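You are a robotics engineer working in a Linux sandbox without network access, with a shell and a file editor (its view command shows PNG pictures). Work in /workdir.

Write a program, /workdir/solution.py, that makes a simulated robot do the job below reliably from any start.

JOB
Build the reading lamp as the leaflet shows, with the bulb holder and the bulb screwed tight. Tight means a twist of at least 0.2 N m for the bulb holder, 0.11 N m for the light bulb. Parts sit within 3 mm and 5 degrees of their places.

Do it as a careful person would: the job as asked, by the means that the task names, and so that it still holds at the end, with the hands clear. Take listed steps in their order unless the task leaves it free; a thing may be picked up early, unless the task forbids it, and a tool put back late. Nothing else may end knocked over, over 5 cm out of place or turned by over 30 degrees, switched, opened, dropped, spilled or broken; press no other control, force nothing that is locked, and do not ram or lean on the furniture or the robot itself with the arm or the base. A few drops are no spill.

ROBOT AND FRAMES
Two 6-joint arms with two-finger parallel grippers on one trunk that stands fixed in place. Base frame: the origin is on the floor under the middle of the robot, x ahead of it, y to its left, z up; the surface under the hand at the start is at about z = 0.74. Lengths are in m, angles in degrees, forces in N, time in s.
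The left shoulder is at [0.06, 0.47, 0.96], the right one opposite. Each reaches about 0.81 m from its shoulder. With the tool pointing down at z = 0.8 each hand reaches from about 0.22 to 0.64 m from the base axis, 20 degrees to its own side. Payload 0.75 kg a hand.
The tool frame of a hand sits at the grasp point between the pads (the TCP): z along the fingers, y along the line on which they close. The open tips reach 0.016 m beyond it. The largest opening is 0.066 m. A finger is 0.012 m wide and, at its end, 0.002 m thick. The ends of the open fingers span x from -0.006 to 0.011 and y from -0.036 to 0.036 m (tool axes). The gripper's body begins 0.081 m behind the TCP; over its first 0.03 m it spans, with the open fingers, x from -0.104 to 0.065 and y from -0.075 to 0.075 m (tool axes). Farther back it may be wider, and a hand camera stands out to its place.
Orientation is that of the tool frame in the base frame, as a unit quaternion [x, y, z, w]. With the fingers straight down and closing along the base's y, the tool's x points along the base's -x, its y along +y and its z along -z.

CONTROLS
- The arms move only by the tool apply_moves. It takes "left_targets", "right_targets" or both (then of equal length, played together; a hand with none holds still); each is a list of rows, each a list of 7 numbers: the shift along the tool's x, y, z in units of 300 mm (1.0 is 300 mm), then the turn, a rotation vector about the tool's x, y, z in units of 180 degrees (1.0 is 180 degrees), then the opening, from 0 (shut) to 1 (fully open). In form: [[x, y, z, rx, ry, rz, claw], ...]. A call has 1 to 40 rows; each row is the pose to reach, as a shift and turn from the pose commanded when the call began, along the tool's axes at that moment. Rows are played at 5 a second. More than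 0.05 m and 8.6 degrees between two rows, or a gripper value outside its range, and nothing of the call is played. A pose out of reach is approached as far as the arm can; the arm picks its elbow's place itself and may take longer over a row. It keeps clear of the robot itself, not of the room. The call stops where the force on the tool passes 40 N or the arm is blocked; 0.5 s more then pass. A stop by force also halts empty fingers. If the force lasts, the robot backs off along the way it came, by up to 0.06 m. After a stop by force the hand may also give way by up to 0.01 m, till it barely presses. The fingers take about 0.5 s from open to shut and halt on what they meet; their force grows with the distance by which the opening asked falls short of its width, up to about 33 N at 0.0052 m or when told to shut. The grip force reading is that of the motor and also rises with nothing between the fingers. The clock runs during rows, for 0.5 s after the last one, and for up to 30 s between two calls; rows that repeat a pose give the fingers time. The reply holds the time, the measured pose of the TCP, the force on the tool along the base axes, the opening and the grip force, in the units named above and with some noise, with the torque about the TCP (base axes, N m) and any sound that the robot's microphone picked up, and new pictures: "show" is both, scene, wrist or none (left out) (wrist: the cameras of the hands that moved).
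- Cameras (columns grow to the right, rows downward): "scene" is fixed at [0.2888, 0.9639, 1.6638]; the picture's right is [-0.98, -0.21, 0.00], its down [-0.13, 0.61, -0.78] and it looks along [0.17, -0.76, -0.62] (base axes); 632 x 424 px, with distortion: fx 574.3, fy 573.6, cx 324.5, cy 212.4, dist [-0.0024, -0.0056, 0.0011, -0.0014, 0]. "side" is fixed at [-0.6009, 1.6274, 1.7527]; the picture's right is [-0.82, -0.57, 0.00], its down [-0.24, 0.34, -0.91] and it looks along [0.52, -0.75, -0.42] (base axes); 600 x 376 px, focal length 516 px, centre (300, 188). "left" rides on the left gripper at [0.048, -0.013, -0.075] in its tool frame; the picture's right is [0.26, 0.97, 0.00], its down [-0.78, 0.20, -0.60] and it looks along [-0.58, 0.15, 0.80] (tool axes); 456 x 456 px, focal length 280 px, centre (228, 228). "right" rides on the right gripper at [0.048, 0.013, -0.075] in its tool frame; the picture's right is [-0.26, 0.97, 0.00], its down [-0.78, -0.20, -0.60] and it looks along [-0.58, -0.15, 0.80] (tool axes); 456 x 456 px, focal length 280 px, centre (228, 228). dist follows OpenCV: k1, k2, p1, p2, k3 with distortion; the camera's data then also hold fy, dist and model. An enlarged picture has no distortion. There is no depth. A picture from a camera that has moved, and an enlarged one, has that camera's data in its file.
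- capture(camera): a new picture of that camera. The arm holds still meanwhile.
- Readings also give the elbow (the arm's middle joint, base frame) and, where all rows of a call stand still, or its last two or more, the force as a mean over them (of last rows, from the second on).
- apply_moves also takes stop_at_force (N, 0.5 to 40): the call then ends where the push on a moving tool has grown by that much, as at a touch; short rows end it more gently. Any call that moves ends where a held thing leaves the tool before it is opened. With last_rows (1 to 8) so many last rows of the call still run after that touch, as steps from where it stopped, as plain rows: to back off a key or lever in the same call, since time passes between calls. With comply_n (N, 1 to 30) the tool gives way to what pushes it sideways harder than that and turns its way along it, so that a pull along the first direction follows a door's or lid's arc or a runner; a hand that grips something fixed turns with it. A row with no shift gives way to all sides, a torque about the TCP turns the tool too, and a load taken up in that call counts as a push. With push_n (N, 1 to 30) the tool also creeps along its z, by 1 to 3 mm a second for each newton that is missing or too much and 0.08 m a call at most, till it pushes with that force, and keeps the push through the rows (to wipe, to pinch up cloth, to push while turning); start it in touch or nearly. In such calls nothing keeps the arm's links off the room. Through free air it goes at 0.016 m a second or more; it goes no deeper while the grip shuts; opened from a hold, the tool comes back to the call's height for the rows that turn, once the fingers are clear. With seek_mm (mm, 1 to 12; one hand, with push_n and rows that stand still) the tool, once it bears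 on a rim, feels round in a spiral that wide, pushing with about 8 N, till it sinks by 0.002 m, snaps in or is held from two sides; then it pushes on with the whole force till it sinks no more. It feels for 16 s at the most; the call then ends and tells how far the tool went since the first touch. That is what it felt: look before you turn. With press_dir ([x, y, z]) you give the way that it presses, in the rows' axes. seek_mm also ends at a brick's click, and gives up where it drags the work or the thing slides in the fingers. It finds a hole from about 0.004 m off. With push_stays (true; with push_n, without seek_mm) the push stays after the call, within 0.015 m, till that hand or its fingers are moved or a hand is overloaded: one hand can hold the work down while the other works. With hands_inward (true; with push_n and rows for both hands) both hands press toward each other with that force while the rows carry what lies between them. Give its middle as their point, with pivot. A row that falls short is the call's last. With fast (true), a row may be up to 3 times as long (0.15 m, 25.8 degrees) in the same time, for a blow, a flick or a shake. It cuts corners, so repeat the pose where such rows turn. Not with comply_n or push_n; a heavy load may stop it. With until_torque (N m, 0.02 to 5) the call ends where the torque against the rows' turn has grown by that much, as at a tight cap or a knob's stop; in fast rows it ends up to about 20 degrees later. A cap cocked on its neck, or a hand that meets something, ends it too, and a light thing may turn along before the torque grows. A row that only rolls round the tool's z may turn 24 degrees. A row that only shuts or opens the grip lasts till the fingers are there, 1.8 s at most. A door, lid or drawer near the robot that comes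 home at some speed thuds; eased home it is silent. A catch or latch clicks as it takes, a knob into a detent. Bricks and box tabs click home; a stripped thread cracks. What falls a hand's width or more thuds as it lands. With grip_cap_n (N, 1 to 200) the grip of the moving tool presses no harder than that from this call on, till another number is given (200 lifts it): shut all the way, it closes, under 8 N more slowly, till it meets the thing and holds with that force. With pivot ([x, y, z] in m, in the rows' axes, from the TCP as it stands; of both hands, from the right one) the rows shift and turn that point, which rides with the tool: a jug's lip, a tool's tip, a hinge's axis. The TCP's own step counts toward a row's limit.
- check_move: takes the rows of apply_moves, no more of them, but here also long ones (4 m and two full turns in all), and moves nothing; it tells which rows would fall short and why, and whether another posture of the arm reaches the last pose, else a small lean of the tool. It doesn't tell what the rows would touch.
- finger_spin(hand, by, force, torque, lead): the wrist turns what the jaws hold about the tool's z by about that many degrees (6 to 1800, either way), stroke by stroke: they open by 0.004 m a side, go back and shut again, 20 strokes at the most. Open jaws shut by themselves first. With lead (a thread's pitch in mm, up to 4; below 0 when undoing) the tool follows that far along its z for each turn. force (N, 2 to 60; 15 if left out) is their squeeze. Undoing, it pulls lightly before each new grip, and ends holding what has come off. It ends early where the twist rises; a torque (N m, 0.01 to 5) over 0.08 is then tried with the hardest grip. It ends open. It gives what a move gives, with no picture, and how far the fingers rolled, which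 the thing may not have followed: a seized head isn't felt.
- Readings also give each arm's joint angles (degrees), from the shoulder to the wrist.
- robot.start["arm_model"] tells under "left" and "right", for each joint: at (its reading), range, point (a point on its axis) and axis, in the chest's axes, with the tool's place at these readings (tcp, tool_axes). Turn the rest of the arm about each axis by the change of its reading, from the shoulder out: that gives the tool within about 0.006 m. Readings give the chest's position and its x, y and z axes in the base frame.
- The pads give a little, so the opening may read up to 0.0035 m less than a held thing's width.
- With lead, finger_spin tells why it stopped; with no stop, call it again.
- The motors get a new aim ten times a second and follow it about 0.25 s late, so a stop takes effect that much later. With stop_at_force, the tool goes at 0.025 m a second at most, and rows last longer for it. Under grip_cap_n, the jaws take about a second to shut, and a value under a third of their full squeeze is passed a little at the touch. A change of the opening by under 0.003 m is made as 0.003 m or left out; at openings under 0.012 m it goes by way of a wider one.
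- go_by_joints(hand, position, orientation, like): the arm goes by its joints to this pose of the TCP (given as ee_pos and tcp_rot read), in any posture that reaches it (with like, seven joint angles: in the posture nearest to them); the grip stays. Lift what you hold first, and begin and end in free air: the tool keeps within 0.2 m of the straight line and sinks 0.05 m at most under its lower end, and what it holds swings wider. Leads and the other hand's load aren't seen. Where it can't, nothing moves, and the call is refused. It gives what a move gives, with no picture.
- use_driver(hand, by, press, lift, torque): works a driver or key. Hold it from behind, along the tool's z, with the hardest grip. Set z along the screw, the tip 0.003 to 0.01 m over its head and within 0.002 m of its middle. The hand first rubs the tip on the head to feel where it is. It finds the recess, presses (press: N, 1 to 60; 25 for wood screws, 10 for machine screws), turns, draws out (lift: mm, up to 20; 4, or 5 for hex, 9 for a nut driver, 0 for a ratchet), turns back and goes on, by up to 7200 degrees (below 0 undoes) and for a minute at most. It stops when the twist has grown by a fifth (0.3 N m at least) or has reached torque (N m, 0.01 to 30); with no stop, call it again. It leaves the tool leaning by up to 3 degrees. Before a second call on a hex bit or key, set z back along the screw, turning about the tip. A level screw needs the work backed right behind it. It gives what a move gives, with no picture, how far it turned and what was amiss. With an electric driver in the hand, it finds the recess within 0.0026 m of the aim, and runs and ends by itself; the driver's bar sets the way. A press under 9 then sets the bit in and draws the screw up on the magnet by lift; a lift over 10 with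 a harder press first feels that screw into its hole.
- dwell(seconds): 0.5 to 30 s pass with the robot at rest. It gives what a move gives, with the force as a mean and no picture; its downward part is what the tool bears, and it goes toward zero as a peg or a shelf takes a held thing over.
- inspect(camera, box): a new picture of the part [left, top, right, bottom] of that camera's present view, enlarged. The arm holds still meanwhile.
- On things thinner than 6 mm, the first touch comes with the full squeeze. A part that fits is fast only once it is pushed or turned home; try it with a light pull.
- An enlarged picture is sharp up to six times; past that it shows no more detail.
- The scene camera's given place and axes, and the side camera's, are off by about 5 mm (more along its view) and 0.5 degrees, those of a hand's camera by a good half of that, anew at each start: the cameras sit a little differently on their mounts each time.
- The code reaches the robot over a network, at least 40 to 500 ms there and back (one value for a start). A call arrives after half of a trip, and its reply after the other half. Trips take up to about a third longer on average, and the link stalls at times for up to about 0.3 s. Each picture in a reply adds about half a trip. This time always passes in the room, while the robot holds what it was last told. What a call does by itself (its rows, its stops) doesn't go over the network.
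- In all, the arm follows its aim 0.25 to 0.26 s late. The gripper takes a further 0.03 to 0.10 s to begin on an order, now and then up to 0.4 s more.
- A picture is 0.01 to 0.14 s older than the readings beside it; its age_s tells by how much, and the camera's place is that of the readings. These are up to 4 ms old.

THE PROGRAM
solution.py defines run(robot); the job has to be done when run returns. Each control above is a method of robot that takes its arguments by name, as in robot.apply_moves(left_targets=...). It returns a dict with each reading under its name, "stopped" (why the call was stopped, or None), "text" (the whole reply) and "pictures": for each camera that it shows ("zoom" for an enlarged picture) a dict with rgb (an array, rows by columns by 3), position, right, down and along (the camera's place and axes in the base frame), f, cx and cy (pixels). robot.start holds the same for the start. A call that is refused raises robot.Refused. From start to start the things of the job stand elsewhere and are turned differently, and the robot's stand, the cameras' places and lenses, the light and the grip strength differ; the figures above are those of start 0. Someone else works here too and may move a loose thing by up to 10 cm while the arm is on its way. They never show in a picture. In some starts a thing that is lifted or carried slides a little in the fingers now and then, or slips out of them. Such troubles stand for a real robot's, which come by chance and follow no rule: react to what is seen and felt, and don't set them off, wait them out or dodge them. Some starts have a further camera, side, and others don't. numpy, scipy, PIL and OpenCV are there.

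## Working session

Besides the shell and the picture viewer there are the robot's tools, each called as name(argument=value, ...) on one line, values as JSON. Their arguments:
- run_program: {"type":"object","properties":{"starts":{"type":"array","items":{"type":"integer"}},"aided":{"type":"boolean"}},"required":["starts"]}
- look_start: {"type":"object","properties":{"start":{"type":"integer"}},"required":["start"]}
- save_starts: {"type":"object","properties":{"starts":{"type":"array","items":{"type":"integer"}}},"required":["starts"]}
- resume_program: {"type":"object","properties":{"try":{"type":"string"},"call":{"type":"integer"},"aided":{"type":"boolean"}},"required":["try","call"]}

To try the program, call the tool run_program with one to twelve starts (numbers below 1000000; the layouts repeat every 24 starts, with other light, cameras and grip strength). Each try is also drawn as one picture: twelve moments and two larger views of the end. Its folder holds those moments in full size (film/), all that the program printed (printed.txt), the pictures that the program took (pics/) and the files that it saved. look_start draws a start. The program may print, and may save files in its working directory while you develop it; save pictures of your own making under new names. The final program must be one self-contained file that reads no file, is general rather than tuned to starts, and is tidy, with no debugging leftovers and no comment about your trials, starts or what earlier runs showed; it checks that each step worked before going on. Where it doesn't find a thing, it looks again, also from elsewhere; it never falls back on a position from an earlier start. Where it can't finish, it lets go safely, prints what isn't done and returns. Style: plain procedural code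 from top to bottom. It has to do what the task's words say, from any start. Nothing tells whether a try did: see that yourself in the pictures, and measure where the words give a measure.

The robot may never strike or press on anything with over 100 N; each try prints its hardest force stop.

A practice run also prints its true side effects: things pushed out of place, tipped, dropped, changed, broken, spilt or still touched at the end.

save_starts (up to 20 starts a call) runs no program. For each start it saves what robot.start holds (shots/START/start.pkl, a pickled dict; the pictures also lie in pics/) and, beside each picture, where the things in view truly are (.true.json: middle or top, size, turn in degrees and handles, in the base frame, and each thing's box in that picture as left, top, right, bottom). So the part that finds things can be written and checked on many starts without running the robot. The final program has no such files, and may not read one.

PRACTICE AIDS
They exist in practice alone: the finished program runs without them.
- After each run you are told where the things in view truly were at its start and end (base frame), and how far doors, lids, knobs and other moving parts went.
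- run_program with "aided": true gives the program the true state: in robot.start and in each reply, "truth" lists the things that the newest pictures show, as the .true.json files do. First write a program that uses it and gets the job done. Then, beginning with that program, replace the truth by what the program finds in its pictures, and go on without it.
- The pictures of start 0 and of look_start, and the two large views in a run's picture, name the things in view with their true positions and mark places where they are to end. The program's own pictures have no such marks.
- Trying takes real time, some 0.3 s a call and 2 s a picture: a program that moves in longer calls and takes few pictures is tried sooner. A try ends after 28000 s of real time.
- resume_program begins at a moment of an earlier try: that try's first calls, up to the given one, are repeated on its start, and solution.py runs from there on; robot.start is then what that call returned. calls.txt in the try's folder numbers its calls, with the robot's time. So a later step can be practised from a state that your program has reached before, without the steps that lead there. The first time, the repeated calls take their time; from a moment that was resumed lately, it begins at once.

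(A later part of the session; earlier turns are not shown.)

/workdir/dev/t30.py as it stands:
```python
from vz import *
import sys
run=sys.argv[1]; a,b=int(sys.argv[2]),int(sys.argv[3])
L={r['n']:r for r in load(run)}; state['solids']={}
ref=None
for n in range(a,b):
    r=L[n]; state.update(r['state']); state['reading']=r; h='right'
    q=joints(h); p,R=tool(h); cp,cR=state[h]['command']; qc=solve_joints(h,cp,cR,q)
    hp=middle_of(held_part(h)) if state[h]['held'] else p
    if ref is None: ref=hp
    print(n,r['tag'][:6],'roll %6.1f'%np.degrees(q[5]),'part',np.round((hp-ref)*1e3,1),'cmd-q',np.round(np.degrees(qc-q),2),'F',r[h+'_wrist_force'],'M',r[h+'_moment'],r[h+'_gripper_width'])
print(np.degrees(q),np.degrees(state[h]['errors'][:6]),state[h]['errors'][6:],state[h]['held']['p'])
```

```bash
cd /workdir/dev; python3 t30.py 029_start9 452 460 2>/dev/null| cut -c1-170;  python3 t30.py 029_start13 474 481 2>/dev/null| cut -c1-170; cd ../runs; for s in 0 2 4 5 6 7 10 11 12; do echo == $s; grep -E -B3 'screwed' 029_start$s/notes.txt | grep -E 'stroke|screwed' | awk '{ if (length($0)>150) print substr($0,1,14) "..." substr($0,length($0)-130); else print }' | sed 's/  */ /g'; done
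```

```text
452 apply_ roll  -34.8 part [0. 0. 0.] cmd-q [-0.07  0.67 -0.11  0.08  0.05  0.19] F [-2.1, -5.9, 11.3] M [0.34, -0.2, 0.03] 0.0248
453 apply_ roll  -19.8 part [-0.3 -0.1 -0.1] cmd-q [-0.14  0.68 -0.13  0.18  0.01  0.13] F [-4.2, -6.8, 11.2] M [0.25, -0.28, 0.09] 0.0248
454 apply_ roll   -5.0 part [-0.5 -0.  -0.1] cmd-q [-0.17  0.69 -0.14  0.16  0.    0.32] F [-2.1, -5.5, 11.2] M [0.2, -0.19, 0.07] 0.0248
455 apply_ roll    9.4 part [-1.  -0.1 -0.2] cmd-q [-0.15  0.75 -0.23  0.01  0.02  0.8 ] F [-4.6, -6.9, 10.3] M [0.25, -0.23, 0.12] 0.0248
456 apply_ roll   14.6 part [-1.  -0.3  0.2] cmd-q [-0.14  0.77 -0.18  0.02 -0.06  0.61] F [-5.0, -7.8, 11.8] M [-0.04, -0.26, 0.12] 0.0248
457 apply_ roll   19.4 part [-1.  -0.2  0.2] cmd-q [-0.16  0.74 -0.13  0.04 -0.12  0.83] F [-5.3, -7.5, 11.8] M [0.16, -0.1, 0.22] 0.0244
458 apply_ roll   21.9 part [-1.8  1.1 17.1] cmd-q [-0.   -1.33 -0.32  0.   -0.   -0.  ] F [-2.7, -3.6, 0.3] M [0.22, -0.14, -0.11] 0.0244
459 apply_ roll   20.9 part [-1.7  0.8 17.2] cmd-q [ 0.1  -1.37 -0.23 -0.19 -0.18  0.98] F [0.9, 1.1, 0.0] M [-0.09, 0.01, -0.04] 0.066
474 apply_ roll  -19.6 part [0. 0. 0.] cmd-q [-0.01  0.71  0.09  0.17  0.66  0.43] F [3.8, 1.4, 11.1] M [-0.01, 0.17, 0.02] 0.0246
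475 apply_ roll   -4.8 part [ 0.5 -0.1 -0. ] cmd-q [-0.05  0.71  0.09  0.38  0.71  0.46] F [3.2, 2.5, 11.0] M [0.08, -0.02, 0.1] 0.0246
476 apply_ roll    0.0 part [ 0.6  0.  -0. ] cmd-q [-0.04  0.72  0.09  0.34  0.74  0.64] F [2.9, 3.5, 11.3] M [0.01, 0.01, 0.12] 0.0246
477 apply_ roll    5.0 part [ 0.6  0.1 -0.1] cmd-q [-0.03  0.72  0.06  0.32  0.79  0.58] F [5.2, 8.3, 15.7] M [-0.15, 0.18, 0.07] 0.0246
478 apply_ roll   10.0 part [ 0.7  0.3 -0. ] cmd-q [-0.02  0.71  0.11  0.3   0.78  0.63] F [7.5, 6.7, 16.0] M [-0.11, 0.37, 0.15] 0.0244
479 apply_ roll   13.8 part [ 1.8  0.2 16.5] cmd-q [ 0.   -1.32 -0.33 -0.   -0.    0.  ] F [-0.6, -0.4, 0.2] M [0.01, 0.01, -0.11] 0.0245
480 apply_ roll   13.5 part [ 1.6  0.2 16.4] cmd-q [ 0.01 -1.25 -0.45 -0.09  0.13  0.29] F [-1.3, -2.6, -0.6] M [0.19, -0.05, -0.01] 0.066
== 0
 #499 stroke [-0.01 -0.03 -0.04 -0.05 0.01 0.01 -0.05 0.01 -0.02 0.02 0.01 -0.02 0. -0.02 0. 0.01] 0.0 [-0.0009 0.0018 -0.0013]
 #524 stroke [-0.01 0.01 -0.01 -0.01 -0.02 0.04 0. 0.01 0.02 0.17 0.15 0.18 0.22 0.27 0.31] 0.0008 [-0.0022 0.0014 -0.0017]
 #525 screwed holder 0.27 0.04 0.154
== 2
 #440 stroke [ 0. -0.02 0. 0.04 0. 0.02 0.04 -0.01 0.04 -0.01 -0.02 -0.01 -0.03 0.03 0.01 -0.02] 0.0 [-0.0026 0.0013 -0.0003]
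 #465 stroke [-0.01 -0.04 -0.04 0. -0.03 -0.02 0.02 0. 0.05 0.06 0.17 0.18 0.23 0.24 0.27 0.32] 0.0005 [-0.0035 -0.0005 -0.0008]
 #466 screwed holder 0.27 0.05 0.1547
 #602 stroke [-0.01 -0.01 -0.02 0.03 0.04 0.05 0. 0.02 0.04 0.02 -0.01 0.04 0.01 -0.01 -0.03 -0.02] 0.0 [-0.0019 0.001 -0.0003]
 #616 stroke [0.02 0.04 0.17 0.17] 0.0 [-0.0004 -0.0013 0.0001]
 #617 screwed bulb 0.17 0.05 0.1764
== 4
 #485 stroke [ 0.03 -0.01 -0.02 0.02 0.03 -0.02 -0.03 0.05 -0.03 -0.04 0.01 -0.02 -0.03 -0.02 0. 0.03 0.01] 0.0 [ 0.0014 -0.0006 -0.0008]
 #509 stroke [ 0.04 -0.03 0.07 0.01 0.05 0.01 0.02 -0.01 0.12 0.21 0.25 0.25 0.3 0.39] 0.0014 [ 0.0003 -0.0013 -0.0006]
 #510 screwed holder 0.3 0.05 0.1543
 #652 stroke [ 0.05 0.01 0.01 0. -0.01 -0.03 0. 0.01 0.01 -0.03 0.06 0. 0. 0.03 0.03 0. 0.04] 0.0 [-0.0016 0.0013 -0.001 ]
 #667 stroke [0.06 0.15 0.18 0.16 0.31] -0.0001 [-0.0004 0.0009 -0.0005]
 #668 screwed bulb 0.18 0.05 0.1749
== 5
 #433 stroke [-0.07 -0.05 0.01 -0.02 -0.02 0.04 0.05 -0.01 0. 0.02 0. -0.03 -0.01 -0.04 -0.01 -0.05 -0.03] 0.0 [-0.0019 0.0004 -0.0003]
 #459 stroke ... 0.04 0.06 0.03 0.06 0.04 0.05 -0.02 0.07 0.05 0.16 0.22 0.2 0.22 0.25 0.31 0.39] -0.0002 [-0.0026 -0.0005 -0.0017]
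 #460 screwed holder 0.31 0.02 0.1534
 #598 stroke ...0.01 0.03 0.01 0.08 -0.01 0.02 0.01 0. 0. 0.03 0.04 0. 0.04 0.01 -0.02 -0.03 0.06] 0.0 [-0.001 0.0013 -0.0012]
 #608 stroke [0.06 0.19 0.36] -0.0001 [-0.0002 -0.0019 -0.0003]
 #609 screwed bulb 0.19 0.02 0.1759
== 6
 #429 stroke ...0.02 0.02 -0.01 0.06 0.03 -0.02 0.03 0.03 0.02 0.03 0.08 0.06 0.05 0.02 -0.02 0.01 0.01] 0.0 [-0.0028 0.0011 -0.0005]
 #457 stroke ...2 0. -0.02 0.03 0.05 0.03 0.06 0.09 0.15 0.11 0.17 0.23 0.3 0.13 0.23 0.35 0.36] 0.0011 [-0.0044 0.0003 -0.0023]
 #458 screwed holder 0.35 0.03 0.153
 #599 stroke ...0.01 0.03 -0.02 0.01 0.07 0.02 0.01 0.06 0.03 0.09 0.03 0.03 0.01 0. 0.02 0.03 0.05] 0.0 [-0.0029 0.0014 -0.0004]
 #610 stroke [0.09 0.14 0.19 0.17] 0.0001 [ 0.0001 -0.0006 -0.0001]
 #611 screwed bulb 0.17 0.03 0.1767
== 7
 #445 stroke [-0.03 0. -0.02 -0.01 0.03 -0.02 0.03 -0.02 0.06 0.02 -0.01 -0.04 0. 0.03 0.01 0.03 -0.01] 0.0 [ 0.0004 -0.0002 -0.0007]
 #469 stroke [0.01 0. 0.02 0. 0.04 0. 0. 0.01 0.01 0.09 0.09 0.14 0.17 0.21 0.23 0.27 0.34] 0.0003 [ 0.0006 -0. -0.0013]
 #470 screwed holder 0.27 0.04 0.1545
 #615 stroke [-0.01 0. 0.08 0.1 0.14] 0.0032 [ 0.0024 -0.0009 -0.0004]
 #628 stroke [0.17 0.09 0.19] 0.005 [ 0.0039 -0.0021 -0.0004]
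 #629 screwed bulb 0.17 0.04 0.1742
== 10
 #441 stroke ...0.04 0.07 0.04 0.06 0.02 0.04 0.07 -0.03 0.03 -0.03 -0.09 -0.03 -0.09 -0.03 -0.06 -0.06 -0.04] 0.0 [-0.0016 0.0024 0.0002]
 #461 stroke [-0.01 -0.03 0.01 0.03 0.03 0.08 0.04 0.11 0.17 0.24 0.27 0.33] -0.0005 [-0.0028 -0.0002 0.0001]
 #462 screwed holder 0.27 0.05 0.1555
 #600 stroke [ 0.03 0.03 0.01 0.02 -0.02 0. -0.04 0. -0.01 -0.03 -0.04 -0.02 0.04 -0.02 0.01 0.11] 0.0 [-0.0023 0.0023 -0. ]
 #612 stroke [0.2 0.2] -0.0001 [-0. -0.0004 0.0002]
 #613 screwed bulb 0.2 0.05 0.1769
== 11
 #439 stroke ...0.01 0.03 -0.01 0.08 0.02 0.01 0.03 -0.01 0.03 0.03 -0.01 0.01 0.01 -0.02 -0.01 -0.02 0.03] 0.0 [ 0.0015 -0.0008 -0.0005]
 #470 stroke ...3 0.04 0.11 0.05 0.07 0.1 0.09 0.09 0.09 0.05 0.08 0.13 0.22 0.17 0.04 0.29 0.31] 0.0015 [ 0.001 -0.0004 -0.0025]
 #471 screwed holder 0.29 0.04 0.153
 #610 stroke [ 0.02 0.03 0.03 0.01 0.04 0. 0.04 0.01 0.04 0.02 -0.01 -0.02 0.01 0.02 0.04 0.02] 0.0 [ 0.0016 -0.0006 -0.0008]
 #622 stroke [0. 0.11 0.17 0.15 0.19] 0.0002 [-0. -0.0002 -0.0003]
 #623 screwed bulb 0.17 0.04 0.1762
== 12
 #442 stroke ...0.04 -0.03 0.02 0.05 0.05 0.03 0.02 0.03 0.03 0.03 0.05 0.03 0.11 0.03 0.05 0.07 0.01] 0.0 [-0.0027 0.0016 -0.0004]
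 #464 stroke [-0.05 0. -0.04 0.01 0. -0.01 0.02 0.07 0.15 0.13 0.16 0.19 0.29 0.33] -0.0 [-0.0034 -0.0007 -0.0014]
 #465 screwed holder 0.29 0.06 0.1537
 #600 stroke [ 0. -0.03 0.03 0. -0.01 -0.01 -0.02 -0.04 0. -0.02 0.05 0.05 -0.01 0. 0.02 0.07 0.14] 0.0 [-0.0024 0.0018 -0.0005]
 #609 stroke [0.16 0.21] 0.0021 [ 0.0017 -0.0002 -0.0007]
 #610 screwed bulb 0.16 0.06 0.1743
```

```bash
cd /workdir; wc -l src/*.py dev/*.py; ls runs | tail -20
```

```text
    60 src/00_head.py
    86 src/10_kin.py
   148 src/20_motion.py
   223 src/30_vision.py
   148 src/35_search.py
    93 src/40_calib.py
    84 src/45_travel.py
   116 src/50_survey.py
   127 src/60_handling.py
   247 src/70_build.py
   122 src/90_run.py
    19 dev/an2.py
    15 dev/an3.py
    72 dev/an4.py
    22 dev/an5.py
    16 dev/an6.py
    24 dev/e1.py
    19 dev/e10.py
    10 dev/e11.py
    19 dev/e12.py
    15 dev/e13.py
    33 dev/e14.py
    23 dev/e15.py
    18 dev/e16.py
    32 dev/e17.py
    34 dev/e18.py
    38 dev/e19.py
    25 dev/e2.py
    45 dev/e20.py
    43 dev/e21.py
    35 dev/e22.py
    26 dev/e23.py
    27 dev/e24.py
    30 dev/e3.py
    24 dev/e4.py
    28 dev/e5.py
    11 dev/e6.py
    20 dev/e7.py
    24 dev/e8.py
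    26 dev/e9.py
    42 dev/hooks.py
    20 dev/job.py
    28 dev/kin.py
    18 dev/ld.py
    52 dev/lib0.py
    32 dev/mot.py
    10 dev/ov.py
     8 dev/sh.py
    16 dev/t1.py
    34 dev/t10.py
    15 dev/t11.py
    40 dev/t12.py
    33 dev/t13.py
     9 dev/t14.py
     6 dev/t15.py
    12 dev/t16.py
    21 dev/t17.py
    21 dev/t18.py
    16 dev/t19.py
    14 dev/t2.py
    17 dev/t3.py
    12 dev/t30.py
    12 dev/t31.py
    28 dev/t32.py
    25 dev/t4.py
    13 dev/t5.py
    14 dev/t6.py
    29 dev/t7.py
    12 dev/t8.py
    54 dev/t9.py
     9 dev/tab.py
    25 dev/vz.py
  2924 total
022_start1
023_start1
024_start1
025_start1
026_start1
026_start8
027_start1
028_start1
029_start0
029_start10
029_start11
029_start12
029_start13
029_start2
029_start3
029_start4
029_start5
029_start6
029_start7
029_start9
```

```bash
cd /workdir; cat src/00_head.py src/10_kin.py src/20_motion.py
```

```text
"""Build the reading lamp of the leaflet.

The arms first calibrate themselves by looking at the parts from several postures. The right hand then
slides the foot to where both hands reach it from above. Part by part, a hand finds the part, picks it
up, measures how it lies in the fingers, and sets it on the lamp; holder and bulb are screwed tight.
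"""
import math
from collections import Counter

import cv2
import numpy as np
from scipy.linalg import block_diag
from scipy.spatial import ConvexHull
from scipy.spatial.transform import Rotation

MM = 0.001
UP = np.array([0.0, 0.0, 1.0])
TABLE = 0.74
TRAY = TABLE + 6 * MM
HANDS = ("left", "right")
FULL_OPEN = 0.066
ERRORS = 15  # of an arm: joint offsets (6), the camera's shift and turn (6), the gripper's shift (3)
KINDS = {"left": ["collar", "ball", "ring", "drum", "ring", "cone"], "right": ["dish", "holder", "bulb", "sleeve", "shade"]}

# The leaflet's order, and the height of each part's underside above the table (mm).
STEPS = [("collar", 30), ("ball", 42.1), ("ring", 78.3), ("drum", 88.4), ("ring", 112.6), ("cone", 122.8), ("dish", 151),
         ("holder", 155), ("bulb", 175.5), ("sleeve", 155), ("shade", 223)]

# Half sections (radius, height in mm) of the round parts, anticlockwise from the underside.
BORE = 5.5
SECTION = {
    "rod": [(0, 30), (5, 30), (5, 155), (4, 156), (4, 166), (3, 167), (0, 167)],
    "collar": [(BORE, 0), (26, 0), (26, 8), (21, 10), (14, 11.5), (BORE, 12)],
    "ball": [(BORE, 0)] + [(22 * math.cos(a), 18 + 22 * math.sin(a)) for a in np.linspace(-0.958, 0.958, 9)] + [(BORE, 36)],
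    "ring": [(BORE, 0), (16, 0), (17, 1), (17, 9), (16, 10), (BORE, 10)],
    "drum": [(BORE, 0), (20.5, 0), (22, 1.5), (22, 22.5), (20.5, 24), (BORE, 24)],
    "cone": [(BORE, 0), (21, 0), (21, 11), (12, 28), (BORE, 28)],
    "dish": [(BORE, 0), (29.5, 0), (29.5, 14), (26.5, 14), (26.5, 4), (BORE, 4)],
    "holder": [(0, 0), (12.6, 0), (13, 33), (12, 34), (8.3, 34), (7.3, 33), (7.3, 14), (0, 14)],
    "bulb": [(0, 0), (6.8, 0), (6.8, 14), (9, 14), (12.2, 25), (15.4, 34), (16, 41), (15, 48), (11, 55), (5.4, 58.8), (0, 59)],
    "sleeve": [(22, 0), (25, 0), (25, 96), (22, 96)],
    "shade": [(0, 0), (66, 0), (63, 7.4), (57, 14), (43, 24.5), (24, 29), (5, 30.6), (5, 39), (10, 40), (10, 54), (7, 57), (0, 57)],
    "slab": [(0, 0), (60, 0), (60, 30), (0, 30)],  # square, not round
}

# A finger in the tool's axes (x, y behind the pad's tip, z in mm): its corners, and the edges that its camera sees.
FINGER = [(-1.3, 0, 16.4), (8.4, 0, 16.4), (-1.3, 1.9, 16.4), (8.4, 1.9, 16.4),
          (-26.4, 6.9, -53.6), (22.4, 6.9, -53.6), (-26.4, 33, -53.6), (22.4, 33, -53.6)]
FINGER_EDGES = [(0, 4, 0.03, 0.5), (0, 1, 0.15, 0.85), (3, 7, 0.03, 0.3)]  # corners, and the stretch between them

# Materials, and their colours as ranges of log(red/green), log(green/blue) and log(green), less those of the table.
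MATERIAL = {"collar": "brass", "ring": "brass", "dish": "brass", "ball": "cherry", "cone": "cherry", "drum": "pale",
            "rod": "steel", "slab": "pale", "sleeve": "pale", "bulb": "pale", "holder": "black", "shade": "green"}
COLOUR = {"brass": [[(-0.1, 0.35), (0.35, 1.6), (-1.8, 1)], [(-0.2, 0.2), (-0.2, 1), (0.58, 2)]],
          "cherry": [[(0.2, 0.7), (-0.1, 0.5), (-2.6, -0.6)]], "pale": [[(-0.05, 0.06), (-0.1, 0.1), (-1.2, 0.5)]],
          "steel": [[(-0.15, 0.02), (-0.25, 0.02), (-1.6, 0.5)]], "black": [[(-0.2, 0.05), (-0.3, 0.05), (-4, -1.4)]],
          "green": [[(-1, -0.3), (-0.05, 0.45), (-2.2, -0.3)]]}
WORK_AREA = np.array([[0.17, -0.66], [0.8, 0.5]])

state = {}


# ---------------------------------------------------------------- kinematics

def unit(v):
    return np.asarray(v, float) / np.linalg.norm(v)


def turned(rotvec):
    return cv2.Rodrigues(np.asarray(rotvec, float))[0]


def turn_of(R):
    return Rotation.from_matrix(R).as_rotvec()


def attitude(azimuth, tilt, roll=0.0):
    """Tool axes with the fingers leaning from straight down toward an azimuth (degrees)."""
    return Rotation.from_euler("ZYZ", [azimuth, 180 - tilt, roll], degrees=True).as_matrix()


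def load_arm(start, hand):
    model, real = start["arm_model"][hand], [0, 1, 3, 4, 5, 6]
    chest = np.array(start["chest position"])
    tcp = np.array(model["tcp"]) + chest
    axes = Rotation.from_matrix(np.array(model["tool_axes"]).T).as_matrix()
    camera = start["pictures"][hand]
    return {
        "real": real, "at": np.radians(model["at"])[real], "range": np.radians(model["range"])[real],
        "axis": [unit(model["axis"][j]) for j in real], "point": np.array(model["point"])[real] + chest,
        "tcp": tcp, "axes": axes,
        "camera_at": axes.T @ (camera["position"] - tcp), "camera_axes": axes.T @ camera_axes(camera),
        "lens": (camera["rgb"].shape[0], camera["f"]), "tint": np.zeros(3, np.float32),
        "errors": np.zeros(ERRORS), "mount": (np.zeros(6), np.eye(6) * 1e5), "opening": 1.0, "command": None,
        "held": None, "taken_at": None, "moments": [],
    }


def camera_axes(picture):
    return Rotation.from_matrix(np.array([picture["right"], picture["down"], picture["along"]]).T).as_matrix()


def chain(hand, q):
    """Tool position and axes, joint axes and joint points at the joint angles q."""
    arm = state[hand]
    R, shift, axes, points = np.eye(3), np.zeros(3), [], []
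    for axis, point, angle in zip(arm["axis"], arm["point"], q - arm["at"]):
        axes.append(R @ axis)
        points.append(R @ point + shift)
        R = R @ turned(axis * angle)
        shift = points[-1] - R @ point
    return R @ arm["tcp"] + shift, R @ arm["axes"], np.array(axes), np.array(points)


def solve_joints(hand, p, R, q):
    """Joint angles near q that put the tool at p, R."""
    q = np.array(q, float)
    for _ in range(80):
        at, axes_now, axes, points = chain(hand, q)
        miss = np.r_[p - at, turn_of(R @ axes_now.T)]
        if np.abs(miss).max() < 1e-6:
            break
        J = np.vstack([np.cross(axes, at - points).T, axes.T])
        step = np.linalg.solve(J.T @ J + 1e-6 * np.eye(6), J.T @ miss)
        q += step * min(1.0, 0.3 / np.abs(step).max())
    return q


def true_tool(hand, q, errors=None):
    """Where the tool really is when the joints read q."""
    errors = state[hand]["errors"] if errors is None else errors
    p, R = chain(hand, q + errors[:6])[:2]
    return p + R @ errors[12:], R


def true_joints(hand, p, R, q):
    """The joint readings near q at which the tool really is at p, R."""
    errors = state[hand]["errors"]
    return solve_joints(hand, p - R @ errors[12:], R, q + errors[:6]) - errors[:6]


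def true_camera(hand, q, errors=None):
    arm = state[hand]
    errors = arm["errors"] if errors is None else errors
    p, R = true_tool(hand, q, errors)
    return p + R @ (arm["camera_at"] + errors[6:9]), R @ turned(errors[9:12]) @ arm["camera_axes"]


# ---------------------------------------------------------------- moving

class Trouble(Exception):
    """A step that cannot be finished as planned."""


# Half width of each joint's friction band (the shoulder's grows with its load), and the joints' stiffness (N m/rad).
FRICTION = np.radians([0.17, 1.2, 0.42, 0.15, 0.22, 0.2])
STIFFNESS = np.array([140, 190, 210, 30, 40, 14])


def call(name, **arguments):
    try:
        reply = getattr(state["robot"], name)(**arguments)
    except state["robot"].Refused as refusal:
        raise Trouble(f"the robot refused a move ({refusal})") from None
    state["reading"].update({key: value for key, value in reply.items() if key != "pictures"})
    return reply


def joints(hand):
    """The joint angles as read, refined by the finer reading of the tool's pose."""
    reading = state["reading"]
    coarse = np.radians(reading[hand + "_joint angles"])[state[hand]["real"]]
    R = Rotation.from_quat(reading[hand + "_tcp_rot"]).as_matrix()
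    return solve_joints(hand, np.array(reading[hand + "_ee_pos"]), R, coarse)


def tool(hand):
    return true_tool(hand, joints(hand))


def opening(hand):
    return state["reading"][hand + "_gripper_width"]


def bearing(hand, p):
    """The azimuth of p as seen from the hand's shoulder."""
    away = np.asarray(p) - state[hand]["point"][1]
    return math.degrees(math.atan2(away[1], away[0]))


def heading(azimuth):
    return np.array([math.cos(math.radians(azimuth)), math.sin(math.radians(azimuth)), 0])


def posture(hand, p, R):
    """Joint readings that put the tool at p, R with the elbow up, or None if that is out of easy reach."""
    arm = state[hand]
    wrist = p - 0.2 * R[:, 2]
    if np.linalg.norm(wrist - arm["point"][1]) > 0.594:
        return None
    for pitch in (70, -30):
        q = np.radians([bearing(hand, wrist) * arm["axis"][0][2], 20, 85, 0, pitch, 0])
        _, R0, axes, _ = chain(hand, q)
        q[5] = turn_of(R @ R0.T) @ axes[5]
        q = (true_joints(hand, p, R, q) + np.pi) % (2 * np.pi) - np.pi
        inside = (q > arm["range"][:, 0] + 0.07).all() and (q < arm["range"][:, 1] - 0.07).all()
        if inside and abs(q[3]) < np.radians(100) and np.linalg.norm(true_tool(hand, q)[0] - p) < MM:
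            return q
    return None


def sag_and_friction(hand, q):
    """What to add to the command against gravity, and against friction in the way of motion."""
    p, R, axes, points = chain(hand, q)
    weights = [((points[1] + points[2]) / 2, 7.8), ((points[2] + points[4]) / 2, 7.8), (p - 0.13 * R[:, 2], 8.8)]
    shoulder, elbow = (sum(np.cross(at - points[j], -weight * UP) @ axes[j] for at, weight in weights[j - 1:]) for j in (1, 2))
    return -np.radians([0, 0.19 * shoulder, 0.09 * elbow, 0, 0, 0]), FRICTION * [1, 0.45 + 0.07 * abs(shoulder), 1, 1, 1, 1]


def holding_at(hand, q, push=0.0):
    """The joint command that keeps the arm at q, pressing down with a force (N)."""
    p, _, axes, points = chain(hand, q)
    return q + sag_and_friction(hand, q)[0] - np.cross(axes, p - points) @ UP * push / STIFFNESS


def heed(hand, reply):
    """After a stop the robot holds the hand where it is."""
    if reply["stopped"]:
        state[hand]["command"] = chain(hand, holding_at(hand, joints(hand)))[:2]
        raise Trouble(f"the {hand} arm {reply['stopped']}")


def play(hand, commands):
    """Send joint commands as rows, and keep track of the commanded pose."""
    arm = state[hand]
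    for first in range(0, len(commands), 40):
        p0, R0 = arm["command"]
        poses = [chain(hand, q)[:2] for q in commands[first:first + 40]]
        rows = [np.r_[R0.T @ (p - p0) / 0.3, turn_of(R0.T @ R) / np.pi, arm["opening"]].tolist() for p, R in poses]
        reply = call("apply_moves", **{hand + "_targets": rows})
        arm["command"] = poses[-1]
        heed(hand, reply)


def swing_to(hand, q):
    """Go through free air by the joints; this also makes the commanded pose known exactly."""
    p, R = chain(hand, holding_at(hand, q))[:2]
    reply = call("go_by_joints", hand=hand, position=p.tolist(), orientation=Rotation.from_matrix(R).as_quat().tolist(),
                 like=np.insert(np.degrees(q), 2, 0).tolist())
    state[hand]["command"] = p, R
    heed(hand, reply)


def glide(hand, p, R=None, step=0.012):
    """Go along a straight line, leading each moving joint by its friction and easing off at the end."""
    path = [joints(hand)]
    p0, R0 = true_tool(hand, path[0])
    turn = np.zeros(3) if R is None else turn_of(R @ R0.T)
    count = math.ceil(1.57 * max(np.linalg.norm(p - p0) / step, np.degrees(np.linalg.norm(turn)) / 4.5)) + 1
    for share in 0.5 - 0.5 * np.cos(np.pi * np.arange(1, count + 1) / count):
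        path.append(true_joints(hand, p0 + (p - p0) * share, turned(turn * share) @ R0, path[-1]))
    commands = []
    for i in range(1, count + 1):
        sag, friction = sag_and_friction(hand, path[i])
        way = np.clip((path[min(count, i + 2)] - path[max(0, i - 3)]) / np.radians(0.06), -1, 1)
        commands.append(path[i] + sag + friction * way)
    play(hand, commands + commands[-1:] * 2 + [path[-1] + sag])


def settle(hand, p, R, across=0.5 * MM, along=1.2 * MM, tries=6):
    """Glide to p, R until the hand is there within the given distances, sideways and in height."""
    for _ in range(tries):
        miss = tool(hand)[0] - p
        if math.hypot(miss[0], miss[1]) < across and abs(miss[2]) < along and np.linalg.norm(turn_of(R @ tool(hand)[1].T)) < 0.02:
            return
        glide(hand, p, R)


def turn_about(hand, q, pivot, axis, degrees, lead=0.0, push=0.0):
    """Turn the hand from q about a line, going along it by the lead for each turn; gives the new q."""
    p, R = true_tool(hand, q)
    commands = []
    for share in np.linspace(0, degrees / 360, math.ceil(abs(degrees) / 8) + 1):
        turn = turned(axis * share * 2 * np.pi)
        q = true_joints(hand, pivot + turn @ (p - pivot) + axis * lead * share, turn @ R, q)
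        commands.append(holding_at(hand, q, push))
    play(hand, commands)
    return q


def set_opening(hand, width):
    arm = state[hand]
    arm["opening"] = float(np.clip(width / FULL_OPEN, 0, 1))
    heed(hand, call("apply_moves", **{hand + "_targets": [[0, 0, 0, 0, 0, 0, arm["opening"]]] * 3}))
```

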